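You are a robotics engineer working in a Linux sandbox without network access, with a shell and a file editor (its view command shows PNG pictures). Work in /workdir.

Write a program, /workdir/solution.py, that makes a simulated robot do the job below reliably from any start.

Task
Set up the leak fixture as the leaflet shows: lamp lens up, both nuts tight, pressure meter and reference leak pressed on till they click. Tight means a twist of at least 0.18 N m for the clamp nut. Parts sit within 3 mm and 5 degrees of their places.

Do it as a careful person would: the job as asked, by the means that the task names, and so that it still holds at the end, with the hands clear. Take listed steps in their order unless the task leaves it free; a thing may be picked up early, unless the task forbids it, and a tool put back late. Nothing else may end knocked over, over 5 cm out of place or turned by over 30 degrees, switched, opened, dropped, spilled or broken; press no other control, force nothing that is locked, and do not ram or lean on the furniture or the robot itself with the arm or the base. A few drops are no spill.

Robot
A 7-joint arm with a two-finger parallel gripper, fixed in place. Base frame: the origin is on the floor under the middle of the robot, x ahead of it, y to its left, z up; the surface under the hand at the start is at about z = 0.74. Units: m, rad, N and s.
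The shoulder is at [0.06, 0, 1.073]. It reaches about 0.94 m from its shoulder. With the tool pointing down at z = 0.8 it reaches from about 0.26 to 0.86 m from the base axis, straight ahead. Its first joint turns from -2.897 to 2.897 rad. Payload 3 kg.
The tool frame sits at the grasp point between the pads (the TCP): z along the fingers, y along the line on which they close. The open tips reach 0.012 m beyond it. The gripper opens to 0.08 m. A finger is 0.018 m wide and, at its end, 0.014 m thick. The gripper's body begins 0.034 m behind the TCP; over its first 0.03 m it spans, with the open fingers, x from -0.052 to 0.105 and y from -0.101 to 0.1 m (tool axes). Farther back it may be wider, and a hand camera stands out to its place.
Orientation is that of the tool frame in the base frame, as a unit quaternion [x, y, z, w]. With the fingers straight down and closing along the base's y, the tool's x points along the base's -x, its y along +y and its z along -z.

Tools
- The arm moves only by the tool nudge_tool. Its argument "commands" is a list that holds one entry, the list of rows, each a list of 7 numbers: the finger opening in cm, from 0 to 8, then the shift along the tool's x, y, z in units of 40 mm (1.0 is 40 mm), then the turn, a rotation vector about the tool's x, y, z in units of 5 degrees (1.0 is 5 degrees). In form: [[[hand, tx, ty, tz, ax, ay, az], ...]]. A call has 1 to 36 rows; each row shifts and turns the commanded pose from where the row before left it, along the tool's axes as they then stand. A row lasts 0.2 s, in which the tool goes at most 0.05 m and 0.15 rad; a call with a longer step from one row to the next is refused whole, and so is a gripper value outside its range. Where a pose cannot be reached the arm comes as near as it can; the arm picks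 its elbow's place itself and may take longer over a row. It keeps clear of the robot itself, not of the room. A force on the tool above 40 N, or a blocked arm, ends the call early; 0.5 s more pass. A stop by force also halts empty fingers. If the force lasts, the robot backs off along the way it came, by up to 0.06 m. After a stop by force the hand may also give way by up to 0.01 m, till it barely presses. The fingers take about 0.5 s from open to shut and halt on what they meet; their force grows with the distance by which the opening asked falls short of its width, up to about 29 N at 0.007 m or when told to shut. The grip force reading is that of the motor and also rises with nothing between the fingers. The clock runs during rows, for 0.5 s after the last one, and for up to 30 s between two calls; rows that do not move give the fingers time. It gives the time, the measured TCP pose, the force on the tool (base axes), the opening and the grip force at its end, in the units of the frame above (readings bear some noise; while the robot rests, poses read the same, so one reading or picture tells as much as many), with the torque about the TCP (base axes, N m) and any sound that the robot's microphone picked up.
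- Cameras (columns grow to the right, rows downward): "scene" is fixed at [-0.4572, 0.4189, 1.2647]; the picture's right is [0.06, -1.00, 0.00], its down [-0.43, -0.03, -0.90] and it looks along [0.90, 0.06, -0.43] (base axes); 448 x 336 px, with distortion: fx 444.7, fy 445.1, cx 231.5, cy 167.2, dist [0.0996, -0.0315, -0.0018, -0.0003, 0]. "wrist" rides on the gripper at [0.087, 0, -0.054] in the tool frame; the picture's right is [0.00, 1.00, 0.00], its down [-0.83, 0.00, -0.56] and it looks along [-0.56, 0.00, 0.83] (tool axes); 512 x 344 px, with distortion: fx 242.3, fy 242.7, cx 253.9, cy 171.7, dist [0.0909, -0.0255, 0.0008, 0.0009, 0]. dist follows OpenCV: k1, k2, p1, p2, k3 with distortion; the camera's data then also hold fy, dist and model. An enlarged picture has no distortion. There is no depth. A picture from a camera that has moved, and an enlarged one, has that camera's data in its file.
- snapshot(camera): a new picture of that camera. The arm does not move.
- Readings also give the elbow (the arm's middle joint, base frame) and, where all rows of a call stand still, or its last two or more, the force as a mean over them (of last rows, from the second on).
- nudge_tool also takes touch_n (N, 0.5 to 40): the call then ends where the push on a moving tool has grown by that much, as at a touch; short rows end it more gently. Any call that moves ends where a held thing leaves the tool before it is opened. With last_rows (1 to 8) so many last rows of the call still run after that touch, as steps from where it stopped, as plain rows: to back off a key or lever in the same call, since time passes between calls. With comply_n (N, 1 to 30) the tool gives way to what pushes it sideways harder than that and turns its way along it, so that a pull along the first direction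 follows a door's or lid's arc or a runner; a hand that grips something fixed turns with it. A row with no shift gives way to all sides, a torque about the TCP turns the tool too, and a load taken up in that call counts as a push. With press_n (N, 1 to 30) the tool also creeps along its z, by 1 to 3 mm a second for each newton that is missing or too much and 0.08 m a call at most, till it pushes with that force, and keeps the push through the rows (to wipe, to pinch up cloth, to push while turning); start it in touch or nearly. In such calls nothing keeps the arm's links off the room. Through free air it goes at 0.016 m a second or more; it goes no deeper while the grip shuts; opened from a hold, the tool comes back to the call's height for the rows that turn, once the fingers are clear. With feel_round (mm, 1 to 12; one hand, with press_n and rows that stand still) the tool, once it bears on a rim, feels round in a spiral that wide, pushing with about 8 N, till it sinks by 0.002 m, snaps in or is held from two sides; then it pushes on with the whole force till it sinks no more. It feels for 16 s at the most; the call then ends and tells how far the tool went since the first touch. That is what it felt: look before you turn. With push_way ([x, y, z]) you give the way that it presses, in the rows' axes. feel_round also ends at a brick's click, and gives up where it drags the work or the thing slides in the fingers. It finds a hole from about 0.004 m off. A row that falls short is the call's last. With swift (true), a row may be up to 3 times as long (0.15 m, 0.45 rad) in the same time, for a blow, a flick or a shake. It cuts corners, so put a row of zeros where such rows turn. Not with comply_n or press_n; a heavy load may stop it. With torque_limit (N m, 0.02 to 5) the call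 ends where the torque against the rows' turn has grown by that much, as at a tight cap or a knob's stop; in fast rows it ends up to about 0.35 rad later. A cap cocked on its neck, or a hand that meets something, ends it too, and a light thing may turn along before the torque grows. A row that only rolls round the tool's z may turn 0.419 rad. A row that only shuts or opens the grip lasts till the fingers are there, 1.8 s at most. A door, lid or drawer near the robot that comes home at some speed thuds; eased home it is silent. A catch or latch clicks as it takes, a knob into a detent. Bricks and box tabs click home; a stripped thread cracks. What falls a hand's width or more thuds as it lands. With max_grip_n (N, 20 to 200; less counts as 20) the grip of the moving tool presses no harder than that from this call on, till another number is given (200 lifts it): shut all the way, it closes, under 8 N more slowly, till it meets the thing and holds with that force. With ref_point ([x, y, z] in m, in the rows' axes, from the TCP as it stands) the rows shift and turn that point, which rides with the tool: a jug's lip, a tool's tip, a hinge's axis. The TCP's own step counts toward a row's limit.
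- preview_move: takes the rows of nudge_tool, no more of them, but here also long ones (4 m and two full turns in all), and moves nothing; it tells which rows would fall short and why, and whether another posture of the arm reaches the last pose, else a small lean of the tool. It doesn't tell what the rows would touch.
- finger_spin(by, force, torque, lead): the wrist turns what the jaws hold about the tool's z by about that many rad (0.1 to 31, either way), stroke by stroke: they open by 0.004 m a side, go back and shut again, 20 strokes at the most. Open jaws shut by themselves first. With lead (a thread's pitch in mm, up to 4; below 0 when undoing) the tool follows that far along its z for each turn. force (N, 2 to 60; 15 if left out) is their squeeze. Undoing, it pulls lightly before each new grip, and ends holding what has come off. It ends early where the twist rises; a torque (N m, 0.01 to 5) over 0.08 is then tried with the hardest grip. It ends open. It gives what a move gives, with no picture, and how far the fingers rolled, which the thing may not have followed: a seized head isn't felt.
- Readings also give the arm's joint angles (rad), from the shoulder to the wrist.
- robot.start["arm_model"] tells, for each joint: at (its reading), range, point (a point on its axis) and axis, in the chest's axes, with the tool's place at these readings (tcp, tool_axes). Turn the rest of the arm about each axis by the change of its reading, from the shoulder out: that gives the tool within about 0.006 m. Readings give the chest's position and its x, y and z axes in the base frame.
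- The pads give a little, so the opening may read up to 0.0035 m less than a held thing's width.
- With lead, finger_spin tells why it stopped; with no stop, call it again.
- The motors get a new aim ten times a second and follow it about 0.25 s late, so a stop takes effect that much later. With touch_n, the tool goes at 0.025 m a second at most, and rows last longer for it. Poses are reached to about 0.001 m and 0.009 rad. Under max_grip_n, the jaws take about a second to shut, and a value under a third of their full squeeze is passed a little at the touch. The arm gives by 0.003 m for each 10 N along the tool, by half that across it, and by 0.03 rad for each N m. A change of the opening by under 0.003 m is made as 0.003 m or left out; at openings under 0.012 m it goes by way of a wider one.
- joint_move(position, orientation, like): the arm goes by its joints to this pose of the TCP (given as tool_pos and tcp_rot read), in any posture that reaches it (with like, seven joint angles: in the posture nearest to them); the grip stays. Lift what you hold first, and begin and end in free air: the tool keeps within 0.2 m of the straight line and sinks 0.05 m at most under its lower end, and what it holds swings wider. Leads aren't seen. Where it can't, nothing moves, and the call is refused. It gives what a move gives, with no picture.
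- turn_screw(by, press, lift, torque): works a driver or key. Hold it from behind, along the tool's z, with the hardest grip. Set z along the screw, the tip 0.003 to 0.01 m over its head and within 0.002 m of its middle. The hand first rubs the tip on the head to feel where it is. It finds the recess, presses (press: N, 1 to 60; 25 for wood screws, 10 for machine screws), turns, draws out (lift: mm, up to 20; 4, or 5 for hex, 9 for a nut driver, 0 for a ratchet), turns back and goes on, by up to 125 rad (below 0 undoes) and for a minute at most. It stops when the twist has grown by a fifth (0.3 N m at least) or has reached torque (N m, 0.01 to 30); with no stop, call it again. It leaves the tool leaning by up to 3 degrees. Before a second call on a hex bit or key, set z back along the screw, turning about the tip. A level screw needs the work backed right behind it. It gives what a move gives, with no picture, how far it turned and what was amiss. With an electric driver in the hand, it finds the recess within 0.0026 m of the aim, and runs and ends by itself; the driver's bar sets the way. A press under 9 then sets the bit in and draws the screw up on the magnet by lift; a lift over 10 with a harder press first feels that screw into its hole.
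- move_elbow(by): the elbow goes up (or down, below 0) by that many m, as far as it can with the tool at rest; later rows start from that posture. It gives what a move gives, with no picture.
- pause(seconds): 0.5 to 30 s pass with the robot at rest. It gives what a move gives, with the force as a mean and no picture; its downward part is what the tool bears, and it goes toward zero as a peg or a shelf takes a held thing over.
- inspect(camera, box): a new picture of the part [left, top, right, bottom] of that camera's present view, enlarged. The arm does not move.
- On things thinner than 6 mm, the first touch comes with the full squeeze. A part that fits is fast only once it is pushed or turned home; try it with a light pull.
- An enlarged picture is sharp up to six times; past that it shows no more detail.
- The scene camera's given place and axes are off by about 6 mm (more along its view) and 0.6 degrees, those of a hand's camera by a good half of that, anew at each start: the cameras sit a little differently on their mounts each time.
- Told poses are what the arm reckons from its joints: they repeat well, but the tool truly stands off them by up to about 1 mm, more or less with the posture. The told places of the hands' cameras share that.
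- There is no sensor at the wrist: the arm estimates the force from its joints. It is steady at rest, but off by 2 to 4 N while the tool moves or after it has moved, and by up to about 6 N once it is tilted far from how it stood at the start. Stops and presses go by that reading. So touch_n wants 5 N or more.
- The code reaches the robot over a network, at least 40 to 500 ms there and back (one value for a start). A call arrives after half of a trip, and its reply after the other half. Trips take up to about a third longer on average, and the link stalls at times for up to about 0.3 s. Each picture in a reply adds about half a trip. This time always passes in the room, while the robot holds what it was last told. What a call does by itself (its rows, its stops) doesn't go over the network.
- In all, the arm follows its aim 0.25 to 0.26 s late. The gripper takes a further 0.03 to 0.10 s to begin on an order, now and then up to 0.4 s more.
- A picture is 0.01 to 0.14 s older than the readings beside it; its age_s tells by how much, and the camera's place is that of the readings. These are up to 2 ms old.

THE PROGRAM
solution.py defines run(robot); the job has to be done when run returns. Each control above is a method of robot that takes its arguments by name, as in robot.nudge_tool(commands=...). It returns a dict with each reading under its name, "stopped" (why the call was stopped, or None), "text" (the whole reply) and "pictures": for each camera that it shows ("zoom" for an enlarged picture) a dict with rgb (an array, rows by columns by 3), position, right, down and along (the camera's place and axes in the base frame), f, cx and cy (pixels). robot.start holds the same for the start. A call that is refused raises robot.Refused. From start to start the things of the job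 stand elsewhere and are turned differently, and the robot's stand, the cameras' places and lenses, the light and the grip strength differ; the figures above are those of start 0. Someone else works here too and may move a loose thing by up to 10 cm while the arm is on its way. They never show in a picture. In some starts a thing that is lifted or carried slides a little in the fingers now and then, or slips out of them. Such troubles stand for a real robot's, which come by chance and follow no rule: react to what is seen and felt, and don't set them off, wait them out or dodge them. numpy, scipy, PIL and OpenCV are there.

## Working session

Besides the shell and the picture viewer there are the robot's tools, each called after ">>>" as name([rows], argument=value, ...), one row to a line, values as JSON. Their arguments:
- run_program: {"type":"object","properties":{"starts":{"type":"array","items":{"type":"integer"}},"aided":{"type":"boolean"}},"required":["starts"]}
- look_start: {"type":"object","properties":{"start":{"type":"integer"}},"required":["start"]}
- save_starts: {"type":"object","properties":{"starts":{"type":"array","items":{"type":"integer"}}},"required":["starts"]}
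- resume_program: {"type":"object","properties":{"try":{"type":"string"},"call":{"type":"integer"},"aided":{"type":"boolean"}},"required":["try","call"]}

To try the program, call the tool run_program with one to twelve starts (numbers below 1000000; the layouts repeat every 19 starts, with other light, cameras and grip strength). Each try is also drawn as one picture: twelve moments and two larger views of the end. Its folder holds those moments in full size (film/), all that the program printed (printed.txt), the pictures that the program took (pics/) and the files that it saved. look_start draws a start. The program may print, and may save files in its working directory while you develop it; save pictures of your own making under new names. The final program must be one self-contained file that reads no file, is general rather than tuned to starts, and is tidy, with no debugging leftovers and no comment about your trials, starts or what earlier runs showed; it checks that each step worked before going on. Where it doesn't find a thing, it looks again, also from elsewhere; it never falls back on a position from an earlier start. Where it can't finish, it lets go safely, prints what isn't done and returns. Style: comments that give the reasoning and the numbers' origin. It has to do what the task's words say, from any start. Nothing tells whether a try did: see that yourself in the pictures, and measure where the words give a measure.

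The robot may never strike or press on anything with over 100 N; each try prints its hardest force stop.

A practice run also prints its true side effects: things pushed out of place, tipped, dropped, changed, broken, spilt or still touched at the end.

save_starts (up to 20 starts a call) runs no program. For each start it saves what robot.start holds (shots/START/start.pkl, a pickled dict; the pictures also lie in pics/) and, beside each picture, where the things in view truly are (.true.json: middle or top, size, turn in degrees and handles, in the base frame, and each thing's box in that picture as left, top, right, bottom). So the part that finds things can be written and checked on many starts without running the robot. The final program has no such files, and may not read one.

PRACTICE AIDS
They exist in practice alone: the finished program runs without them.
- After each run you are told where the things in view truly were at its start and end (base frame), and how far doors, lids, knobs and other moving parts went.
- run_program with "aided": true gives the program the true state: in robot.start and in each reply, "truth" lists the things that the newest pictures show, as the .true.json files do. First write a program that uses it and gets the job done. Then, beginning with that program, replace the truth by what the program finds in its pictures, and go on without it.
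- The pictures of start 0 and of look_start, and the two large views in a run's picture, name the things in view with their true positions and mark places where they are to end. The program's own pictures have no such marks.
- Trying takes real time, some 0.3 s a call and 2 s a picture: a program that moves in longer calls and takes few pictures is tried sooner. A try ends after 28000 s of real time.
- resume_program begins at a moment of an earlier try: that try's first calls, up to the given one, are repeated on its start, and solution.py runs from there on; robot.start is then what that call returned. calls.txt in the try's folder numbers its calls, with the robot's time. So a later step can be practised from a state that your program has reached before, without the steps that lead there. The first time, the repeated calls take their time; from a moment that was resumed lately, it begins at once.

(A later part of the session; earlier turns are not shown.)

```bash
cd /workdir && cat src/a_*.py src/b_*.py
```

```text
import copy
import itertools
from dataclasses import dataclass

import cv2
import numpy as np
from scipy.ndimage import gaussian_filter1d
from scipy.spatial.transform import Rotation

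# ---------------------------------------------------------------------------
# Geometry. Lengths are millimetres and angles degrees throughout; the robot's
# metres are converted where they come in and go out. Poses are 4 x 4 matrices.
# ---------------------------------------------------------------------------

UP = np.array([0.0, 0.0, 1.0])


def shift(x=0.0, y=0.0, z=0.0):
    pose = np.eye(4)
    pose[:3, 3] = x, y, z
    return pose


def turn(x=0.0, y=0.0, z=0.0):
    """The pose of a rotation vector."""
    pose = np.eye(4)
    pose[:3, :3] = Rotation.from_rotvec([x, y, z], degrees=True).as_matrix()
    return pose


def step(six):
    """The pose of three shifts and a rotation vector."""
    return shift(*six[:3]) @ turn(*six[3:])


def six_of(pose):
    return np.r_[pose[:3, 3], Rotation.from_matrix(pose[:3, :3]).as_rotvec(degrees=True)]


def inv(pose):
    return np.linalg.inv(pose)


def apply(pose, points):
    return np.asarray(points, float) @ pose[:3, :3].T + pose[:3, 3]


def unit(vectors):
    return vectors / np.maximum(np.linalg.norm(vectors, axis=-1, keepdims=True), 1e-9)


def bearing(vector):
    return np.degrees(np.arctan2(vector[1], vector[0]))


def heading(angle):
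    return np.array([np.cos(np.radians(angle)), np.sin(np.radians(angle)), 0.0])


def wrap(angle, period=360.0):
    return (angle + period / 2) % period - period / 2


def tilt_of(pose):
    """How far the z axis of a pose leans from upright."""
    return np.degrees(np.arccos(np.clip(pose[2, 2], -1, 1)))


def gap(a, b):
    """The level distance between two poses."""
    return np.linalg.norm(a[:2, 3] - b[:2, 3])


# ---------------------------------------------------------------------------
# Outlines. Each thing is described by the edges that a camera at `eye` (in the
# thing's own frame, z up from its foot) sees of it. An edge is a table with one
# row per point: place, tangent, outward direction, and the mix of red, green
# and blue that falls off outward across it. All sizes are measured on enlarged
# pictures from the calibrated hand camera, to about 0.2 mm.
# ---------------------------------------------------------------------------

LIGHT = np.array([0.33, 0.33, 0.33])
DARK = -LIGHT
RED = np.array([0.5, -0.5, 0.0])
BLUE = np.array([-0.5, 0.0, 0.5])
ORANGE = np.array([0.6, -0.3, -0.3])
YELLOW = np.array([0.4, 0.2, -0.6])
EITHER = np.zeros(3)  # any change of colour: the ground behind the edge varies

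POST_X, STUD_TOP, BAR_SEAT = 70.0, 112.3, 80.6
PLATE_TOP, DOWEL_TOP = 20.0, 37.6
PORT_X, PORT_Y, PORT_TOP, NIPPLE_TOP = 80.0, -52.0, 28.0, 42.0
NEST_DECK, NEST_TOP, NEST_FLOOR = 25.4, 37.0, 14.0
RING_HEIGHT, REST_HEIGHT = 4.6, 13.4


def edge(points, tangents, outward, colour):
    return np.hstack(np.broadcast_arrays(points, tangents, outward, colour))


def rim(radius, z, colour, eye, half=None, at=(0.0, 0.0), count=40):
    """A level circle, or its half that is 'near' to the eye or 'far' from it."""
    angles = np.linspace(0, 2 * np.pi, count, endpoint=False)
    outward = np.stack([np.cos(angles), np.sin(angles), 0 * angles], 1)
    points = radius * outward + [*at, z]
    rows = edge(points, np.cross(UP, outward), outward, colour)
    if half is None:
        return rows
    facing = np.sum(outward * unit((eye - points) * [1, 1, 0]), 1)
    return rows[facing > 0.15 if half == 'near' else facing < -0.15]


def line(a, b, outward, colour, count):
    a, b = np.array(a, float), np.array(b, float)
    return edge(a + np.linspace(0.07, 0.93, count)[:, None] * (b - a), unit(b - a), outward, colour)


def flanks(radius, low, high, colour, eye, at=(0.0, 0.0), count=8):
    """The two straight sides of a cylinder's silhouette."""
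    toward = eye[:2] - at
    spread = np.degrees(np.arccos(min(radius / np.linalg.norm(toward), 1.0)))
    sides = [heading(bearing(toward) + way * spread) for way in (1, -1)]
    return np.vstack([line(radius * s + [*at, low], radius * s + [*at, high], s, colour, count) for s in sides])


def drum(radius, low, high, colour, eye, at=(0.0, 0.0), count=40):
    """The two round ends of a cylinder's silhouette."""
    return np.vstack([rim(radius, low, colour, eye, 'near' if eye[2] > low else 'far', at, count),
                      rim(radius, high, colour, eye, 'far' if eye[2] > high else 'near', at, count)])


def block(x0, x1, y0, y1, low, high, colour, eye, spacing=6.0):
    """The level edges of a block's silhouette, and the top edges of the sides that face the eye."""
    corners = np.array([[x0, y0, 0], [x1, y0, 0], [x1, y1, 0], [x0, y1, 0]], float)
    rows = []
    for a, b in zip(corners, np.roll(corners, -1, 0)):
        outward = np.cross(unit(b - a), UP)
        count = max(5, int(np.linalg.norm(b - a) / spacing))
        facing = unit(eye - (a + b) / 2) @ outward
        z = UP * (low if facing > 0 else high)
        rows.append(line(a + z, b + z, outward, colour, count))
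        if facing > 0.3:
            rows.append(line(a + UP * high, b + UP * high, outward, EITHER, count // 2))
    return np.vstack(rows)


def finger_outline(opening):
    """In the tool frame: the crisp edges of the pale fingers and their dark pads, from the pads' faces."""
    edges = (((8.22, 9.42, 12.0), (8.37, 9.37, -4.2), (0, -1, 0), LIGHT),
             ((8.2, 14.32, 10.5), (8.46, 14.32, -4.8), (0, 1, 0), LIGHT),
             ((8.9, 7.99, -5.21), (-9.35, 7.97, -5.21), (0, -1, 0), LIGHT),
             ((8.57, 15.18, -4.61), (9.9, 25.04, -21.51), (0, 1, 0), LIGHT),
             ((-9.44, 7.75, -4.93), (-10.32, 13.04, -13.95), (0, -1, 0), LIGHT),
             ((6.5, 10.1, 12.03), (6.26, 13.59, 12.21), (0, 0, 1), LIGHT),
             ((-8.01, 2.0, -5.3), (-8.23, 8.0, -5.35), (-1, 0, 0), DARK))
    rows = np.vstack([line(a, b, outward, colour, 14) for a, b, outward, colour in edges])
    rows[:, 1] += opening / 2
    return np.vstack([rows, rows * ([1, -1, 1] * 3 + [1, 1, 1])])


def fixture_outline(eye):
    """Origin under the centre hole, x from the blue port to the red one, y toward the leaflet."""
    rows = [rim(2.85, PLATE_TOP, DARK, eye, count=12)]
    for side, colour in ((1, RED), (-1, BLUE)):
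        rows += [drum(4.7, 20.6, 23.6, DARK, eye, at, 20) for at in ((side * 38, -66), (side * 100, 34))]
        rows.append(drum(10.63, 20.8, 27.35, colour, eye, (side * PORT_X, PORT_Y), 28))
    for a, b, outward in (((110, -77.7), (110, 44.1), (1, 0, 0)), ((-110, -77.7), (-110, 44.1), (-1, 0, 0)),
                          ((-110, -77.7), (110, -77.7), (0, -1, 0)), ((-110, 44.1), (110, 44.1), (0, 1, 0))):
        if (eye - [*a, 0]) @ outward < 0:  # only the far edges stand clean against the mat
            rows.append(line([*a, PLATE_TOP], [*b, PLATE_TOP], outward, LIGHT, 14))
    return np.vstack(rows)


def leaflet_outline(eye):
    """The foot of the leaflet and the lowest part of its sides; z runs up the sheet."""
    return np.vstack([line((-210, 0, 0), (210, 0, 0), (0, 0, -1), LIGHT, 24)]
                     + [line((x, 0, 0), (x, 0, 80), (x / 210, 0, 0), LIGHT, 10) for x in (-210, 210)])


def rest_outline(eye):
    return block(-35, 35, -15, 15, 0, 10, EITHER, eye, 3.0)


def nest_outline(eye):
    return np.vstack([block(-44, 44, -29, 29, 0.5, NEST_DECK, EITHER, eye), rim(21.9, 35.5, DARK, eye)]
                     + [rim(3.6, NEST_DECK, DARK, eye, at=(x, 0), count=16) for x in (-35, 35)])


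def ring_outline(eye):
    return np.vstack([drum(29.4, 0.3, RING_HEIGHT, ORANGE, eye, count=48),
                      rim(25.4, RING_HEIGHT, -ORANGE, eye, 'near', count=48),
                      rim(25.4, 0.3, -ORANGE, eye, 'far', count=48)])


def lamp_outline(eye):
    return np.vstack([drum(20.8, 0.4, 33.6, EITHER, eye, count=28), rim(16.4, 32.8, LIGHT, eye, 'far'),
                      rim(16.4, 34.1, LIGHT, eye, 'near'), rim(5.0, 33.6, YELLOW, eye, count=20)])


def bell_outline(eye):
    return np.vstack([drum(29.05, 3.4, 24.6, EITHER, eye, count=56), flanks(29.05, 4, 24, EITHER, eye, count=4),
                      rim(11.9, 29.1, EITHER, eye, 'far')])


def bar_outline(eye):
    return np.vstack([block(-85.9, 85.9, -12, 12, 0.4, 13.9, BLUE, eye)]
                     + [rim(5.75, 13.9, DARK, eye, at=(x, 0), count=24) for x in (-POST_X, POST_X)])


def nut_outline(eye):
    """18 teeth between radii 14.6 and 15.9 on a boss 5.8 high, and the bore."""
    corners = [(15.9, 14.6)[k % 2] * heading(10 * k) for k in range(37)]
    rows = [rim(4.3, 20.0, DARK, eye, count=32)]
    for a, b in zip(corners, corners[1:]):
        middle = (a + b) / 2
        facing = unit(middle) @ unit((eye - middle) * [1, 1, 0])
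        if abs(facing) > 0.35:
            z = 5.8 if facing > 0 else 19.6
            rows.append(edge((middle + UP * z)[None], unit(b - a), np.cross(unit(b - a), UP), YELLOW))
    return np.vstack(rows)


def meter_outline(eye):
    """The white dial and its black hub, and the blue foot where the head doesn't hide it."""
    foot = np.vstack([rim(11.0, 0.3, BLUE, eye, 'near'), flanks(11.0, 1, 21, BLUE, eye, count=10)])
    toward = eye - foot[:, :3]
    at_head = foot[:, :3] + toward * ((22 - foot[:, 2:3]) / toward[:, 2:3])
    return np.vstack([rim(17.2, 39.0, LIGHT, eye, count=48), rim(1.8, 39.4, DARK, eye, count=12),
                      foot[np.linalg.norm(at_head[:, :2], axis=1) > 20]])


def leak_outline(eye):
    """z runs from the socket's mouth to the brass tip."""
    return np.vstack([flanks(11.0, 1, 18, RED, eye, count=10), flanks(10.5, 20, 39, RED, eye, count=10),
                      rim(10.7, 0.3, RED, eye, 'near' if eye[2] > 0 else 'far'),
                      rim(10.1, 39.7, RED, eye, 'far' if eye[2] > 40 else 'near')])


# ---------------------------------------------------------------------------
# Solids, for keeping clear of things, and the table of parts.
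# ---------------------------------------------------------------------------

class Solid:
    """A box or an upright cylinder, with points every 5 mm along its edges."""

    def __init__(self, low, high, is_round=False, pose=np.eye(4)):
        low, high = np.array(low, float), np.array(high, float)
        self.pose, self.half = pose @ shift(*(low + high) / 2), np.abs(high - low) / 2
        self.rounding = self.half[0] if is_round else 0.0
        if is_round:
            plan = np.array([heading(angle) for angle in range(0, 360, 30)]) * self.half
        else:
            plan = np.array([[1, 1, 0], [-1, 1, 0], [-1, -1, 0], [1, -1, 0]]) * self.half
        foot, top = plan - UP * self.half, plan + UP * self.half
        ends = [*zip(foot, top), *zip(foot, np.roll(foot, 1, 0)), *zip(top, np.roll(top, 1, 0))]
        self.cloud = np.vstack([np.linspace(a, b, int(np.linalg.norm(b - a) / 5) + 2)[:-1] for a, b in ends])

    def at(self, pose):
        other = copy.copy(self)
        other.pose = pose @ self.pose
        return other

    def points(self):
        return apply(self.pose, self.cloud)

    def grown(self, margin):
        return apply(self.pose, self.cloud * (1 + margin / self.half))

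    def distance(self, points):
        """From the nearest of these points; below zero inside."""
        beyond = np.abs((points - self.pose[:3, 3]) @ self.pose[:3, :3]) - self.half
        flat = beyond[:, :2] + self.rounding
        side = np.hypot(*flat.clip(0).T) + np.minimum(flat.max(1), 0) - self.rounding
        return np.min(np.hypot(side.clip(0), beyond[:, 2].clip(0)) + np.minimum(np.maximum(side, beyond[:, 2]), 0))


def cylinder(radius, low, high, x=0.0, y=0.0, pose=np.eye(4)):
    return Solid((x - radius, y - radius, low), (x + radius, y + radius, high), True, pose)


def placed(solids, pose):
    return [solid.at(pose) for solid in solids]


def surround(solids, margin):
    return np.vstack([solid.grown(margin) for solid in solids])


def clearance(moving, standing, enough):
    """The least distance between two sets of solids, told up to `enough`."""
    least = enough
    for a, b in itertools.product(moving, standing):
        if np.linalg.norm(a.pose[:3, 3] - b.pose[:3, 3]) < np.linalg.norm(a.half) + np.linalg.norm(b.half) + least:
            least = min(least, a.distance(b.points()), b.distance(a.points()))
    return least


def finger_boxes(narrow, wide):
    """The room that the fingers take between two openings, as pairs of corners in the tool frame."""
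    boxes = []
    for side in (1, -1):
        boxes.append([[-9, side * narrow / 2, -7], [9, side * (wide / 2 + 14.5), 12]])
        boxes.append([[-11, side * (narrow / 2 + 8), -36], [11, side * (wide / 2 + 26), -5]])
    return np.sort(np.array(boxes, float), axis=1)


# In the tool frame, measured on the scene camera's pictures: the gripper's body, the black box on
# it, the camera and its stalk, and the last link.
HAND = [Solid((-22, -101, -60), (22, 101, -34)), Solid((-33, -103, -105), (33, 103, -60)),
        Solid((-52, -18, -82), (-28, 18, -41)),
        Solid((-15, -14, -28), (15, 14, 1), pose=shift(86.7, 0, -53.3) @ turn(y=-34.2)),
        Solid((-31, -10, -9), (31, 10, 9), pose=shift(55, 0, -80) @ turn(y=-20)),
        cylinder(62, -260, -105)]
# The two links of the wrist, about the point 207 mm behind the TCP; x points back toward the shoulder.
WRIST = [cylinder(60, -135, 135, pose=shift(x=88) @ turn(x=90))]

FIXTURE = [Solid((-110, -78, 0), (110, 44, PLATE_TOP)), Solid((-7, 44, 3), (7, 62, 17))]
for _side in (1, -1):
    FIXTURE += [cylinder(9, PLATE_TOP, BAR_SEAT, _side * POST_X), cylinder(5, BAR_SEAT, STUD_TOP, _side * POST_X),
                cylinder(3, PLATE_TOP, DOWEL_TOP, _side * 35),
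                cylinder(11, PLATE_TOP, PORT_TOP, _side * PORT_X, PORT_Y),
                cylinder(4.5, PORT_TOP, NIPPLE_TOP, _side * PORT_X, PORT_Y)]
LEAFLET, LEAFLET_LEAN = [Solid((-212, 0, 0), (212, 10, 295))], 25.0
REST = [Solid((-35, -15, 0), (35, 15, REST_HEIGHT))]


@dataclass(eq=False)
class Kind:
    name: str
    outline: object
    solids: list
    colours: tuple   # what shows of it from above ...
    area: float      # ... over about so many mm^2
    level: float     # ... at about this height over the mat
    period: float    # it looks the same after this turn about the upright; 0 if it is round
    rest: np.ndarray  # its pose on the mat, from the point under its middle
    width: float     # between the pads
    grip: float      # the TCP's place along its z


NEST = Kind('nest', nest_outline, [Solid((-44, -29, 0), (44, 29, NEST_DECK)), cylinder(24.9, NEST_DECK, NEST_TOP)],
            ('cream',), 5100, 15, 180, np.eye(4), 49.8, 39.0)
RING = Kind('seal ring', ring_outline, [cylinder(29.4, 0, RING_HEIGHT)],
            ('orange',), 700, 16, 0, shift(z=REST_HEIGHT), 58.8, 10.5)
LAMP = Kind('lamp', lamp_outline, [cylinder(20.9, 0, 34)], ('grey', 'black', 'cream'), 1400, 19, 0, np.eye(4), 41.8, 36.5)
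BELL = Kind('bell', bell_outline, [cylinder(29, 0, 24.6), cylinder(12, 24.6, 30)],
            ('grey',), 2600, 14, 0, np.eye(4), 58.0, 22.0)
BAR = Kind('bar', bar_outline, [Solid((-86, -12, 0), (86, 12, 14))], ('blue',), 4000, 7, 180, np.eye(4), 24.0, 14.5)
NUT = Kind('nut', nut_outline, [cylinder(15.9, 0, 20)], ('yellow',), 750, 13, 20, np.eye(4), 31.5, 19.0)
METER = Kind('pressure meter', meter_outline, [cylinder(11, 0, 22), cylinder(19, 22, 39)],
             ('grey',), 1100, 34, 0, np.eye(4), 38.0, 36.0)
LEAK = Kind('reference leak', leak_outline, [cylinder(11, 0, 44)],
            ('red',), 850, 11, 360, shift(-20, 0, 10.8) @ turn(y=90), 21.0, 27.0)
KINDS = (NEST, RING, LAMP, BELL, BAR, NUT, METER, LEAK)
```

```bash
cd /workdir && cat src/c_*.py src/d_*.py
```

```text
# ---------------------------------------------------------------------------
# Pictures, and fitting outlines to them.
# ---------------------------------------------------------------------------

def box_corners(box):
    return np.array(list(itertools.product(*np.transpose(box))), float)


def camera_pose(data):
    pose = shift(*(1000 * np.array(data['position'])))
    pose[:3, :3] = Rotation.from_matrix(np.stack([data['right'], data['down'], data['along']], 1)).as_matrix()
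    return pose


def edge_strength(slope, colour):
    return np.where(colour.any(-1), -np.sum(slope * colour, -1), np.linalg.norm(slope, axis=-1) / np.sqrt(3))


class Picture:
    """An enlarged picture: those have no distortion, so a pinhole describes them."""

    def __init__(self, data, tool=None, opening=None):
        self.rgb = data['rgb'].astype(np.float32)
        self.f, self.centre = data['f'], np.array([data['cx'], data['cy']])
        self.told = self.camera = camera_pose(data)
        self.tool, self.opening = tool, opening
        self.clear = np.ones(self.rgb.shape[:2], np.uint8)

    def correct(self, mount, margin):
        """Allow for how the camera truly sits on its mount, and blank out the fingers."""
        self.camera = self.told @ mount
        self.clear[:] = 1
        for low, high in finger_boxes(self.opening, self.opening):
            self.blank(apply(self.tool, box_corners([low - margin, high + margin])))

    def blank(self, corners):
        """Leave out what a convex solid covers."""
        cv2.fillConvexPoly(self.clear, cv2.convexHull(self.project(corners).clip(-2e4, 2e4).round().astype(np.int32)), 0)

    def without(self, solids):
        """A copy that leaves out what these convex solids cover."""
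        other = copy.copy(self)
        other.clear = self.clear.copy()
        for corners in solids:
            other.blank(corners)
        return other

    def pixels(self, local):
        return local[..., :2] / np.maximum(local[..., 2:], 1.0) * self.f + self.centre

    def project(self, points):
        return self.pixels(apply(inv(self.camera), points))

    def on_level(self, pixels, z):
        """Where the rays through these pixels meet a level plane."""
        flat = (np.asarray(pixels, float) - self.centre) / self.f
        rays = np.concatenate([flat, np.ones(flat.shape[:-1] + (1,))], -1) @ self.camera[:3, :3].T
        return self.camera[:3, 3] + rays * (z - self.camera[2, 3]) / np.minimum(rays[..., 2:], -1e-3)

    def shows(self, pixels, border=3):
        rows, columns = self.clear.shape
        u, v = np.moveaxis(np.round(np.clip(pixels, -1, 1e4)).astype(int), -1, 0)
        inside = (u >= border) & (u < columns - border) & (v >= border) & (v < rows - border)
        return inside & (self.clear[v.clip(0, rows - 1), u.clip(0, columns - 1)] > 0)

    def trace(self, rows, view):
        """An outline's pixels, the way it runs there and its outward normals; `view` is its pose in the camera."""
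        points, tangents, outward, _ = np.split(rows, 4, axis=1)
        pixels = self.pixels(apply(view, points))
        along = unit(self.pixels(apply(view, points + 0.1 * tangents)) - pixels)
        normals = along[:, ::-1] * [1, -1]
        normals *= np.sign(np.sum(normals * (self.pixels(apply(view, points + 0.1 * outward)) - pixels), 1))[:, None]
        return pixels, along, normals

    def edges(self, outline, view, reach):
        """Look across each point of an outline, up to `reach` mm, for the picture's edge.

        Gives the points in view, their pixels, normals and offsets to the edge, whether
        there is one, and pixels per mm.
        """
        rows = outline(inv(view)[:3, 3])
        rows = rows[self.shows(self.pixels(apply(view, rows[:, :3])))]
        if not len(rows):
            return None
        points, colour = rows[:, :3], rows[:, 9:]
        pixels, along, normals = self.trace(rows, view)
        scale = self.f / np.median(apply(view, points)[:, 2])
        span = max(reach * scale, 1.5)
        offsets = np.arange(-np.ceil(span) - 3, np.ceil(span) + 3.1, 0.5)
        strips = (pixels[:, None, None] + offsets[:, None, None] * normals[:, None, None]
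                  + np.array([-1.0, 0.0, 1.0])[:, None] * along[:, None, None]).astype(np.float32)
        strip = cv2.remap(self.rgb, strips.reshape(len(rows), -1, 2), None, cv2.INTER_CUBIC,
                          borderMode=cv2.BORDER_REPLICATE).reshape(len(rows), -1, 3, 3).mean(2)
        slope = 2 * gaussian_filter1d(strip, 1.5, axis=1, order=1)  # grey levels per pixel
        strength = edge_strength(slope, colour[:, None])
        inner = strength[:, 1:-1]
        peaks = (inner >= strength[:, :-2]) & (inner > strength[:, 2:]) & (np.abs(offsets[1:-1]) <= span)
        peaks &= (inner > 3.0) & self.shows(strips[:, 1:-1, 1], 1)  # grain alone makes slopes of 1 to 2
        merit = np.where(peaks, np.sqrt(np.abs(inner)) * np.exp(-0.5 * (offsets[1:-1] / span) ** 2), 0)
        best, each = np.argmax(merit, 1) + 1, np.arange(len(rows))
        before, at, after = (strength[each, best + k] for k in (-1, 0, 1))
        offset = offsets[best] + 0.25 * (before - after) / np.minimum(before - 2 * at + after, -1e-6)
        return points, pixels, normals, offset, peaks.any(1), scale


def solve(outline, pictures, views, slack, reaches):
    """Find the unknowns that lay an outline on the pictures' edges.

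    `views(x)` gives the thing's pose in each camera; `slack` is how far each unknown may
    be from zero. Returns them with the share of the outline that lies on edges.
    """
    slack = np.array(slack, float)
    free = np.flatnonzero(slack)
    x = np.zeros(len(slack))

    def match(reach):
        found = [(k, p.edges(outline, view, reach)) for k, (p, view) in enumerate(zip(pictures, views(x)))]
        return [(k, *edges) for k, edges in found if edges is not None]

    def misses(matches, x):
        poses = views(x)
        return np.concatenate([(np.sum((pictures[k].pixels(apply(poses[k], points)) - pixels) * normals, 1)
                                - offset)[hit] / scale for k, points, pixels, normals, offset, hit, scale in matches])

    for reach in reaches:
        matches = match(reach)
        if sum(m[5].sum() for m in matches) < 10:
            return x, 0.0
        spread = max(reach / 4, 0.4 / max(m[6] for m in matches))
        miss = misses(matches, x)
        slopes = np.stack([(misses(matches, x + 0.01 * np.eye(len(x))[k]) - miss) / 0.01 for k in free], 1)
        change = np.zeros(len(free))
        for _ in range(5):  # Cauchy weights, so that hidden stretches and foreign edges don't pull
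            weight = 1 / (spread ** 2 + (miss + slopes @ change) ** 2) / 4
            change = -np.linalg.solve(slopes.T @ (slopes * weight[:, None]) + np.diag(slack[free] ** -2),
                                      slopes.T @ (miss * weight) + x[free] / slack[free] ** 2)
        x[free] += change
    matches = match(0.6)
    close = [hit & (np.abs(offset) < max(1.0, 0.35 * scale)) for *_, offset, hit, scale in matches]
    return x, sum(c.sum() for c in close) / max(sum(len(c) for c in close), 30)


def fit(outline, pictures, pose, slack, reach=3.0, about=None):
    """Refine a pose by shifts and turns in the frame `about` (level axes at its origin if left out)."""
    about = shift(*pose[:3, 3]) if about is None else about
    own = inv(about) @ pose
    cameras = [inv(p.camera) @ about for p in pictures]
    reaches = [reach, reach, reach / 2, min(reach / 2, 1.0), 0.6, 0.6]
    x, score = solve(outline, pictures, lambda x: [c @ step(x) @ own for c in cameras], slack, reaches)
    return about @ step(x) @ own, score


def search(outline, pictures, poses, shifts, blur=1.2):
    """Of these poses, each moved by each of these shifts, the one that lays the outline best on edges."""
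    sums, counts, sizes = np.zeros((3, len(poses), len(shifts)))
    for picture in pictures:
        camera = inv(picture.camera)
        sigma = max(0.7, blur * picture.f / max((camera @ poses[0])[2, 3], 30.0))
        # Scaled so that a sharp step of 40 grey levels makes a slope of 1.
        slopes = np.stack(np.gradient(cv2.GaussianBlur(picture.rgb, (0, 0), sigma), axis=(1, 0)), 2) * sigma / 16
        for k, pose in enumerate(poses):
            view = camera @ pose
            rows = outline(inv(view)[:3, 3])
            normals = picture.trace(rows, view)[2].astype(np.float32)
            pixels = picture.pixels(apply(view, rows[:, :3]) + (shifts @ camera[:3, :3].T)[:, None])
            seen = picture.shows(pixels, 1)
            u, v = np.moveaxis(np.where(seen[..., None], pixels.round(), 0).astype(int), -1, 0)
            strength = edge_strength(np.einsum('snkc,nk->snc', slopes[v, u], normals), rows[:, 9:])
            sums[k] += np.sum(np.tanh(strength.clip(0)) * seen, 1)
            counts[k] += seen.sum(1)
            sizes[k] += len(rows)
    scores = sums / np.maximum(counts, 0.6 * sizes)  # hiding most of the outline must not pay
    k, j = np.unravel_index(scores.argmax(), scores.shape)
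    return shift(*shifts[j]) @ poses[k]


def grid(reach, spacing, first=(1, 0, 0), second=(0, 1, 0)):
    """Shifts on a grid in the plane of two directions, up to `reach` from zero."""
    steps = np.arange(-(reach // spacing), reach // spacing + 1) * spacing
    pairs = np.array([pair for pair in itertools.product(steps, steps) if np.hypot(*pair) <= reach])
    return pairs @ np.array([first, second], float)


# ---------------------------------------------------------------------------
# Finding things by colour.
# ---------------------------------------------------------------------------

def colours(picture):
    """Masks of the colours that tell the things apart; hue is in degrees, the rest from 0 to 1."""
    hue, purity, value = np.moveaxis(cv2.cvtColor(cv2.GaussianBlur(picture.rgb, (0, 0), 0.7) / 255,
                                                  cv2.COLOR_RGB2HSV), -1, 0)
    hue = wrap(hue - 150) + 150  # from -30 to 330, so that red doesn't straddle the ends
    masks = {
        'mat': (hue > 130) & (hue < 180) & (purity > 0.33),
        'red': (hue < 8) & (purity > 0.5) & (value > 0.2),
        'orange': (hue >= 8) & (hue < 33) & (purity > 0.42) & (value > 0.2),
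        'yellow': (hue >= 33) & (hue < 68) & (purity > 0.5) & (value > 0.3),
        'cream': (hue > 35) & (hue < 85) & (purity > 0.1) & (purity < 0.48) & (value > 0.3),
        'blue': (hue > 200) & (hue < 240) & (purity > 0.42) & (value > 0.15),
        'grey': (purity < 0.3) & (value > 0.25),
        'black': (purity < 0.4) & (value <= 0.25),
    }
    return {name: mask & (picture.clear > 0) for name, mask in masks.items()}


def blobs(picture, mask, z, area, narrowest=0.0):
    """The middles of a mask's patches that cover about `area` mm^2 of the level z.

    The mask is first drawn as seen from above, 2 mm to a pixel, and rid of all that is
    narrower than `narrowest`: the tape marks, and the fringes of other things.
    """
    rows, columns = mask.shape
    corners = picture.on_level(list(itertools.product((0, columns), (0, rows))), z)[:, :2]
    corners = corners.clip(picture.camera[:2, 3] - 600, picture.camera[:2, 3] + 600)
    origin, size = corners.min(0), (np.ptp(corners, axis=0) / 2 + 2).astype(int)
    warp = cv2.getPerspectiveTransform(
        np.float32(list(itertools.product((0, columns), (0, rows // 2)))),
        np.float32((picture.on_level(list(itertools.product((0, columns), (0, rows // 2))), z)[:, :2] - origin) / 2))
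    plan = (cv2.warpPerspective(mask.astype(np.float32), warp, size.tolist()) > 0.4).astype(np.uint8)
    plan = cv2.morphologyEx(plan, cv2.MORPH_CLOSE, np.ones((3, 3)))
    disc = cv2.getStructuringElement(cv2.MORPH_ELLIPSE, (int(narrowest / 4) * 2 + 1,) * 2)
    _, _, stats, middles = cv2.connectedComponentsWithStats(cv2.morphologyEx(plan, cv2.MORPH_OPEN, disc))
    sizes = 4 * stats[:, cv2.CC_STAT_AREA] / area
    return [np.r_[origin + 2 * middle, z] for middle, size in zip(middles[1:], sizes[1:]) if 0.35 < size < 3.2]


def share(picture, mask, points):
    """The share of these points that show the mask's colour."""
    pixels = picture.project(points)
    u, v = np.round(pixels[picture.shows(pixels, 1)]).astype(int).T
    return mask[v, u].sum() / len(points)


def spot_fixture(picture, table):
    """A red and a blue disc, 160 mm apart on a grey plate."""
    masks = colours(picture)
    face = np.array([[x, y, PLATE_TOP] for x in range(-100, 101, 20) for y in range(-70, 41, 15)], float)
    best, best_score = None, 0.5
    for red in blobs(picture, masks['red'], table + 25, 300):
        for blue in blobs(picture, masks['blue'], table + 25, 300):
            if abs(np.linalg.norm(red - blue) - 2 * PORT_X) < 14:
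                pose = shift(*((red + blue) / 2 - 25 * UP)) @ turn(z=bearing(red - blue)) @ shift(y=-PORT_Y)
                if share(picture, masks['grey'], apply(pose, face)) > 0.7:
                    pose, score = fit(fixture_outline, [picture], pose, [9, 9, 6, 0, 0, 3], 5.0)
                    if score > best_score:
                        best, best_score = pose, score
    return best


def spot_leaflet(pictures, fixture):
    """It stands behind the fixture, facing the same way."""
    poses = [fixture @ shift(y=220) @ turn(z=yaw) @ turn(x=-LEAFLET_LEAN) for yaw in np.arange(-15, 16, 2.0)]
    pose = search(leaflet_outline, pictures, poses, grid(30, 1, 5 * fixture[:3, 0], 3 * fixture[:3, 1])[::2], 4.0)
    return fit(leaflet_outline, pictures, pose, [8, 8, 0, 0, 0, 3], 8.0)


def mask_of(kind, masks):
    return np.any([masks[name] for name in kind.colours], 0)


def candidates(kind, picture, masks, table):
    """The places on the mat where a patch has about a part's colour and size."""
    mask = mask_of(kind, masks)
    narrowest = 0 if kind is RING else 0.58 * kind.width
    return [point - kind.level * UP for point in blobs(picture, mask, table + kind.level, kind.area, narrowest)]


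def is_coloured(kind, picture, pose):
    """Whether the picture has a part's colour where it would be: the seal ring's outline is much like the bell's."""
    covered = (picture.clear > 0) & (picture.without([surround(placed(kind.solids, pose), -1)]).clear == 0)
    return mask_of(kind, colours(picture))[covered].sum() > {RING: 0.12, METER: 0.3}.get(kind, 0.6) * covered.sum()


def locate(kind, picture, point, reach, yaws=None):
    """A part at rest on the mat within `reach` of a point: its pose, and how well the picture bears that out."""
    if yaws is None:
        yaws = np.arange(0, max(kind.period, 1), {BAR: 2.0, NEST: 4.0, NUT: 4.0}.get(kind, 10.0))
    pose = search(kind.outline, [picture], [shift(*point) @ turn(z=yaw) @ kind.rest for yaw in yaws], grid(reach, 2.0))
    pose, score = fit(kind.outline, [picture], pose, [3, 3, 1.5, 0, 0, 4 if kind.period else 0], 2.0)
    return pose, score * is_coloured(kind, picture, pose)
```

```bash
cd /workdir && cat src/e_*.py src/f_*.py
```

```text
# ---------------------------------------------------------------------------
# The arm.
# ---------------------------------------------------------------------------

FINGERS_DOWN = np.diag([-1.0, 1.0, -1.0, 1.0])


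def hand(facing, pitch=0.0):
    """Fingers down, the camera looking toward a bearing; pitch swings the fingers that way and the camera down."""
    return turn(z=facing) @ turn(y=-pitch) @ FINGERS_DOWN


def raised(pose, height):
    return shift(z=height) @ pose


def joined(row):
    """The pose of a position, a lean and a bearing."""
    return shift(*row[:3]) @ turn(*row[3:6]) @ hand(row[6])


def lengths(steps):
    """Of steps in position, lean and bearing. A row may go 50 mm and 8.6 degrees; a degree counts as 4 mm."""
    swing = np.linalg.norm(steps[..., 3:6], axis=-1) + np.abs(steps[..., 6])
    return np.maximum(np.linalg.norm(steps[..., :3], axis=-1), 4 * swing)


class Trouble(Exception):
    """A step went wrong in a way that calls for looking again and starting it over."""


class Failure(Exception):
    """The job can't be finished."""


class Arm:
    def __init__(self, robot):
        self.robot = robot
        self.read(robot.start)
        self.aim = self.pose  # rows add up on the commanded pose, not on the measured one
        self.jaws = 80.0
        model = robot.start['arm_model']
        self.zero_pose, self.zero_joints = self.pose, np.array(model['at'])
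        self.limits = np.array(model['range'])
        self.axes = unit(np.array(model['axis']))
        self.pivots = 1000 * (np.array(model['point']) + robot.start['chest position'])
        self.shoulder = self.pivots[0]
        self.lens = robot.start['pictures']['wrist']
        self.camera = inv(self.pose) @ camera_pose(self.lens)  # as told, in the tool frame
        self.camera_samples = []
        self.mount = np.eye(4)  # from the told camera to the true one
        self.mount_doubt = 5.0

    def read(self, reply):
        self.pose = shift(*(1000 * np.array(reply['tool_pos'])))
        self.pose[:3, :3] = Rotation.from_quat(reply['tcp_rot']).as_matrix()
        self.joints = np.array(reply['joint angles'])
        self.opening = 1000 * reply['opening']
        self.force = np.array(reply['force'])
        self.reply = reply
        return reply

    # -- kinematics

    def chain(self, joints):
        """The tool's pose, and each joint's pivot and axis, at these joint angles."""
        turns = Rotation.from_rotvec(self.axes * (joints - self.zero_joints)[:, None]).as_matrix()
        pose, pivots, axes = np.eye(4), [], []
        for rotation, pivot, axis in zip(turns, self.pivots, self.axes):
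            pivots.append(pose[:3, :3] @ pivot + pose[:3, 3])
            axes.append(pose[:3, :3] @ axis)
            link = np.eye(4)
            link[:3, :3], link[:3, 3] = rotation, pivot - rotation @ pivot
            pose = pose @ link
        return pose @ self.zero_pose, np.array(pivots), np.array(axes)

    def outward(self, point):
        return bearing(point - self.shoulder)

    def radius(self, point):
        return np.linalg.norm((point - self.shoulder)[:2])

    def split(self, pose):
        """A tool pose as position, lean and bearing, the bearing counted the way that the last joint can turn."""
        across = np.cross(-UP, pose[:3, 2])
        lean = unit(across) * np.degrees(np.arctan2(np.linalg.norm(across), -pose[2, 2]))
        middle = self.outward(pose[:3, 3]) - np.degrees(self.limits[6].mean())
        facing = middle + wrap(bearing(-(turn(*-lean) @ pose)[:3, 0]) - middle)
        return np.r_[pose[:3, 3], lean, facing]

    def posture(self, pose, margin=0.12):
        """Joint angles for a pose with the elbow up, or None if one is within `margin` rad of a limit."""
        out = self.outward(pose[:3, 3])
        joints = np.array([np.radians(out), 0.5, 0.0, 1.7, 0.0, 0.9, np.radians(out - self.split(pose)[6])])
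        for _ in range(40):
            tool, pivots, axes = self.chain(joints)
            twist = Rotation.from_matrix(pose[:3, :3] @ tool[:3, :3].T).as_rotvec()
            error = np.r_[pose[:3, 3] - tool[:3, 3], 300 * twist]  # a radian weighs as 300 mm
            if np.linalg.norm(error) < 0.5:
                inside = (joints > self.limits[:, 0] + margin) & (joints < self.limits[:, 1] - margin)
                return joints if inside.all() else None
            slopes = np.hstack([np.cross(axes, tool[:3, 3] - pivots), 300 * axes]).T
            slopes[:, 2] *= 0.3  # spare the third joint, which swings the elbow sideways
            change = slopes.T @ np.linalg.solve(slopes @ slopes.T + 25 * np.eye(6), error)
            change[2] *= 0.3
            joints = joints + change / max(1.0, np.abs(change).max() / 0.4)
            joints[3] = max(joints[3], 0.7)  # the elbow is straight at 0.47 rad and loses control near there
        return None

    # -- moving

    def between(self, start, goal, spacing):
        """Poses along the straight way between two, as `split` gives them; a degree counts as 4 mm."""
        a, b = self.split(start), self.split(goal)
        return np.linspace(a, b, int(lengths(b - a) / spacing) + 2)

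    def nudge(self, poses, **options):
        """One call, a row for each pose. True if the tool got to the last one."""
        rows, last = [], self.aim
        for pose in poses:
            rows.append([self.jaws / 10, *(six_of(inv(last) @ pose) / [40, 40, 40, 5, 5, 5]).tolist()])
            last = pose
        reply = self.read(self.robot.nudge_tool(commands=[rows], **options))
        error = six_of(inv(last) @ self.pose)
        astray = np.linalg.norm(error[:3]) > 4 or np.linalg.norm(error[3:]) > 2
        self.aim = self.pose if reply['stopped'] or astray else last
        if reply['stopped'] or astray: dbg('stop', reply['stopped'], error.round(1), self.force)  #D
        return not reply['stopped'] and not astray

    def follow(self, path, pace, **options):
        """Go along a path of `split` poses, at most `pace` mm a row, easing in and out."""
        along = np.r_[0, np.cumsum(lengths(np.diff(path, axis=0)))]
        count = int(1.3 * along[-1] / pace) + 1
        even = np.arange(1, count + 1) / count
        marks = along[-1] * (even - 0.3 * np.sin(2 * np.pi * even) / (2 * np.pi))
        poses = [joined(row) for row in np.transpose([np.interp(marks, along, column) for column in path.T])]
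        return all(self.nudge(poses[k:k + 36], **options) for k in range(0, count, 36))

    def move(self, goal, pace=32.0, **options):
        return self.follow(self.between(self.aim, goal, 1e4), pace, **options)

    def settle(self, goal):
        """Friction leaves the tool up to 1 mm off its aim; aim past the goal by that much."""
        for _ in range(5):
            error = six_of(inv(self.pose) @ goal)
            if np.linalg.norm(error[:3]) < 0.25 and np.linalg.norm(error[3:]) < 0.5:
                break
            self.move(self.aim @ step(error), 8.0)
        dbg('settle', _, six_of(inv(self.pose) @ goal).round(2))  #D

    def set_jaws(self, opening, **options):
        self.jaws = float(np.clip(opening, 0, 80))
        self.nudge([self.aim], **options)

    # -- looking

    def look(self, points=None):
        """A picture enlarged round these points, or the whole view. It also tells the tool's pose
        to 0.1 mm, which is finer than the readings do."""
        size = np.array(self.lens['rgb'].shape[1::-1], float)
        middle, half = size / 2, size / 2
        if points is not None:
            local = apply(inv(self.pose @ self.camera @ self.mount), points)
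            flat = local[:, :2] / np.maximum(local[:, 2:], 20.0)
            flat *= 1 + self.lens['dist'][0] * np.minimum(np.sum(flat ** 2, 1, keepdims=True), 1.0)
            pixels = np.clip(flat * self.lens['f'] + [self.lens['cx'], self.lens['cy']], 0, size)
            half = size / 2 * np.clip(np.max(np.ptp(pixels, axis=0) / size), 0.2, 1.0)
            middle = np.clip((pixels.min(0) + pixels.max(0)) / 2, half, size - half)
        box = np.clip(np.round([middle - half, middle + half]), 0, size).astype(int).ravel().tolist()
        data = self.robot.inspect(camera='wrist', box=box)['pictures']['zoom']
        if len(self.camera_samples) < 8:  # the readings' noise averages out of the camera's told place
            self.camera_samples.append(six_of(inv(self.pose) @ camera_pose(data)))
            self.camera = step(np.mean(self.camera_samples, 0))
        self.pose = camera_pose(data) @ inv(self.camera)
        picture = Picture(data, self.pose, self.opening)
        picture.correct(self.mount, self.mount_doubt)
        return picture

    def calibrate(self):
        """Find how the camera sits on the hand from where it shows the fingers. True if they were clear to see."""
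        pictures = []
        for _ in range(2):
            pictures.append(self.look(apply(self.pose, box_corners([[-9, -60, -24], [9, 60, 14]]))))
            pictures[-1].clear[:] = 1
        outline = finger_outline(self.opening)
        # The mount is said to be off by 3 to 4 mm and a third of a degree.
        x, score = solve(lambda eye: outline, pictures, lambda x: [inv(self.camera @ step(x))] * 2,
                         [4, 4, 4, 0.5, 0.5, 0.5], [9, 7, 5, 3, 2, 1, 0.6, 0.4, 0.4])
        if score > 0.75:
            self.mount, self.mount_doubt = step(x), 1.2
        return score > 0.75


# ---------------------------------------------------------------------------
# The bench: what stands where, and how to get about among it.
# ---------------------------------------------------------------------------

TABLE = 740.0   # from the robot's description; the fixture's outline refines it
FLOOR = 50.0    # travel at least this high: it clears any loose part, wherever it has been moved
MARGIN = 12.0   # and this far from everything known
SURE = 0.55     # the share of an outline that has to lie on edges


@dataclass(eq=False)
class Thing:
    kind: Kind
    pose: np.ndarray
    fitted: bool = False

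    def solids(self):
        return placed(self.kind.solids, self.pose)

    def foot(self):
        """The level pose on the mat under its middle."""
        return self.pose @ inv(self.kind.rest)


class Bench:
    def __init__(self, arm):
        self.arm = arm
        self.table = TABLE
        self.fixture = self.leaflet = self.rest = None
        self.things = []

    # -- keeping clear

    def solids(self, but=None):
        fixed = ((FIXTURE, self.fixture), (LEAFLET, self.leaflet), (REST, self.rest))
        return ([solid for solids, pose in fixed if pose is not None for solid in placed(solids, pose)]
                + [solid for thing in self.things if thing is not but for solid in thing.solids()])

    def hand_solids(self, tool):
        wrist = shift(*apply(tool, [0, 0, -207]))
        back = unit(np.cross(tool[:3, 2], np.cross(self.arm.shoulder - wrist[:3, 3], tool[:3, 2])))
        wrist[:3, :3] = np.stack([back, np.cross(tool[:3, 2], back), tool[:3, 2]], 1)
        return placed(HAND, tool) + placed(WRIST, wrist)

    def over_table(self, solids):
        return min(solid.points()[:, 2].min() for solid in solids) - self.table

    def room(self, tool, narrow, wide, thing):
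        """The clearance of a hand that takes or lets go of a thing. The fingers, whose size is
        known closely, count 5 mm more, and may come close to the mat."""
        others = self.solids(but=thing)
        fingers = placed([Solid(*box) for box in finger_boxes(narrow, wide)], tool)
        body = self.hand_solids(tool)
        return min(clearance(body, others, 15.0), self.over_table(body), clearance(fingers, others, 10.0) + 5,
                   15.0 if self.over_table(fingers) > 0.5 else 0.0)

    def travel(self, goal, load=(), but=None, pace=32.0):
        """Go up, across as low as is safe, and down. `load` is the held solids in the tool frame."""
        arm = self.arm
        path = arm.between(arm.aim, goal, 15.0)
        others = self.solids(but)
        fingers = [Solid(*box) for box in finger_boxes(min(arm.opening, arm.jaws or 80), max(arm.opening, arm.jaws))]
        lifts = []
        for row in path:
            moving = self.hand_solids(joined(row)) + placed([*fingers, *load], joined(row))
            lift = max(0.0, FLOOR - self.over_table(moving))
            while lift < 300 and clearance(placed(moving, shift(z=lift)), others, MARGIN) < MARGIN:
                lift += 10.0
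            lifts.append(lift)
        # Hold each height for a step on either side, and ramp between heights at 45 degrees.
        steps = np.abs(np.subtract.outer(range(len(path)), range(len(path))))
        across = path.copy()
        across[:, 2] = np.max(path[:, 2] + lifts - 15.0 * (steps - 1).clip(0), axis=1)
        across[:, 2] = np.maximum(across[:, 2], path[:, 2])
        dbg('travel', np.round(across[::4, 2] - self.table).astype(int)) if across[:, 2].min() < 1000 else 0  #D
        if not arm.follow(np.vstack([path[:1], across, path[-1:]]), pace):
            raise Trouble('the arm was stopped on its way')

    # -- finding things

    def station(self, outward, radius, height=430.0):
        """A pose from which the camera looks down on the mat, the fingers out of the way on the far side."""
        attitude = hand(outward, -12)
        eye = self.arm.shoulder * [1, 1, 0] + radius * heading(outward) + (self.table + height) * UP
        return shift(*(eye - (attitude @ self.arm.camera)[:3, 3])) @ attitude

    def find_fixture(self):
        """Go over the middle of the mat as the scene camera shows it, and look round from there."""
        arm = self.arm
        rows, columns = arm.robot.start['pictures']['scene']['rgb'].shape[:2]
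        scene = Picture(arm.robot.inspect(camera='scene', box=[0, 0, columns, rows])['pictures']['zoom'])
        mat, ways = colours(scene)['mat'], np.arange(-120, 121, 5)
        foot = arm.shoulder * [1, 1, 0] + self.table * UP
        weights = [share(scene, mat, foot + np.outer(range(450, 850, 20), heading(way))) + 1e-6 for way in ways]
        middle = np.average(ways, weights=weights)
        calibrated = False
        for aside, radius in ((0, 420), (0, 530), (25, 530), (-25, 530), (50, 500), (-50, 500)):
            arm.jaws = 80.0 if calibrated else 50.0
            self.travel(self.station(middle + aside, radius))
            calibrated = calibrated or arm.calibrate()
            pose = spot_fixture(arm.look(), self.table) if calibrated else None
            if pose is not None:
                self.fixture = pose
                if self.gauge_fixture([5, 5, 5, 0, 0, 1.5]):
                    self.table = self.fixture[2, 3]
                    return
                self.fixture = None
        raise Failure('the base plate was not found')

    def gauge_fixture(self, slack, hiding=()):
        """Measure the fixture again from here. The arm's reckoning is off by up to half a degree,
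        differently in each posture, so only a measure from close by is good for fitting a part."""
        picture = self.arm.look(surround(placed(FIXTURE[:1], self.fixture), 10))
        picture = picture.without([solid.grown(1.5) for thing in self.things for solid in thing.solids()])
        pose, score = fit(fixture_outline, [picture], self.fixture, slack, 3.0, self.fixture)
        dbg('fixture', six_of(inv(self.fixture) @ pose).round(2), round(score, 2))  #D
        if score < SURE:
            return False
        for thing in self.things:
            if thing.fitted:
                thing.pose = pose @ inv(self.fixture) @ thing.pose
        self.fixture = pose
        return True

    def count(self, kind):
        return sum(thing.kind is kind for thing in self.things)

    def missing(self):
        return [kind for kind in KINDS if self.count(kind) < (2 if kind is NUT else 1)]

    def survey(self):
        """Look over the mat, from more and more places, till every part has been found."""
        out = self.arm.outward(self.fixture[:3, 3])
        self.arm.jaws = 80.0
        pictures = []
        for aside, radius, height in ((0, 530, 430), (28, 530, 430), (-28, 530, 430), (0, 400, 430),
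                                      (-45, 460, 430), (-14, 620, 340), (14, 620, 340), (45, 460, 430)):
            self.travel(self.station(out + aside, radius, height))
            pictures.append(self.arm.look())
            if self.leaflet is None or len(pictures) <= 3:
                pose, score = spot_leaflet(pictures, self.fixture)
                self.leaflet = pose if score > 0.4 else self.leaflet
            self.note(pictures[-1])
            if not self.missing() and self.leaflet is not None and len(pictures) >= 3:
                return

    def note(self, wide):
        """Enlarge each patch of a whole view that no known thing explains, and see which part it is."""
        fixed = placed(FIXTURE, self.fixture) + ([] if self.leaflet is None else placed(LEAFLET, self.leaflet))
        fitted = [solid for thing in self.things if thing.fitted for solid in thing.solids()]
        wide = wide.without([solid.grown(2) for solid in fixed + fitted])
        masks = colours(wide)
        for kind in KINDS:
            for point in candidates(kind, wide, masks, self.table):
                spot = (point + kind.level * UP)[None]
                known = [thing for thing in self.things
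                         if thing.kind is kind and np.linalg.norm((thing.foot()[:3, 3] - point)[:2]) < 9
                         or thing.kind is not kind and min(s.distance(spot) for s in thing.solids()) < 6]
                around = point + [(kind.width / 2 + 22) * heading(way) for way in range(0, 360, 20)]
                if not known and share(wide, masks['mat'], around) > 0.25 and self.arm.radius(point) < 1000:
                    self.identify(kind, point, fixed + fitted)

    def identify(self, kind, point, hiding):
        size = max(solid.half.max() for solid in kind.solids) + 28
        picture = self.arm.look(point + box_corners([[-size, -size, 0], [size, size, 35]]))
        picture = picture.without([solid.grown(1) for solid in hiding if solid.distance(point[None]) < size])
        rivals = (LAMP, BELL, METER) if 'grey' in kind.colours else (kind,)
        found = [(*locate(rival, picture, point, 18.0), rival) for rival in rivals]
        pose, score, kind = max(found, key=lambda entry: entry[1])
        dbg('identify', [(k.name, round(float(s), 2)) for _, s, k in found], six_of(pose @ inv(kind.rest)).round(1))  #D
        if score < SURE:
            return
        same = sorted((thing for thing in self.things if thing.kind is kind and not thing.fitted),
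                      key=lambda thing: gap(thing.pose, pose))
        if same and (kind not in self.missing() or gap(same[0].pose, pose) < 15):
            same[0].pose = pose
        elif kind in self.missing():
            self.things.append(Thing(kind, pose))
        if kind is RING and self.rest is None:
            poses = [pose @ inv(kind.rest) @ turn(z=yaw) for yaw in range(0, 180, 4)]
            self.rest = search(rest_outline, [picture], poses, grid(3, 1.5))
            dbg('rest', six_of(self.rest).round(1))  #D

    def gauge(self, thing):
        """Measure a loose part from close by. If it isn't there any more, forget it and return False."""
        picture = self.arm.look(surround(thing.solids(), 16))
        picture = picture.without([s.grown(1) for s in self.solids(but=thing) if self.in_front(s, thing, picture)])
        foot, kind = thing.foot(), thing.kind
        yaws = None if kind.period < 180 else bearing(foot[:3, 0]) + np.arange(-8, 9, 2.0)
        if kind is LEAK:  # which end is which shows surely only from here
            yaws = np.r_[yaws, yaws + 180]
        pose, score = locate(kind, picture, np.r_[foot[:2, 3], self.table], 10.0, yaws)
        dbg('gauge', kind.name, six_of(inv(foot) @ pose @ inv(kind.rest)).round(2), round(score, 2))  #D
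        if score < SURE:
            self.things.remove(thing)
            return False
        thing.pose = pose
        return True

    @staticmethod
    def in_front(solid, thing, picture):
        """Whether a solid stands between the camera and some of a thing."""
        points = surround(thing.solids(), 0)[::7]
        rays = points + np.linspace(0.04, 0.8, 40)[:, None, None] * (picture.camera[:3, 3] - points)
        return solid.distance(rays.reshape(-1, 3)) < 0
```

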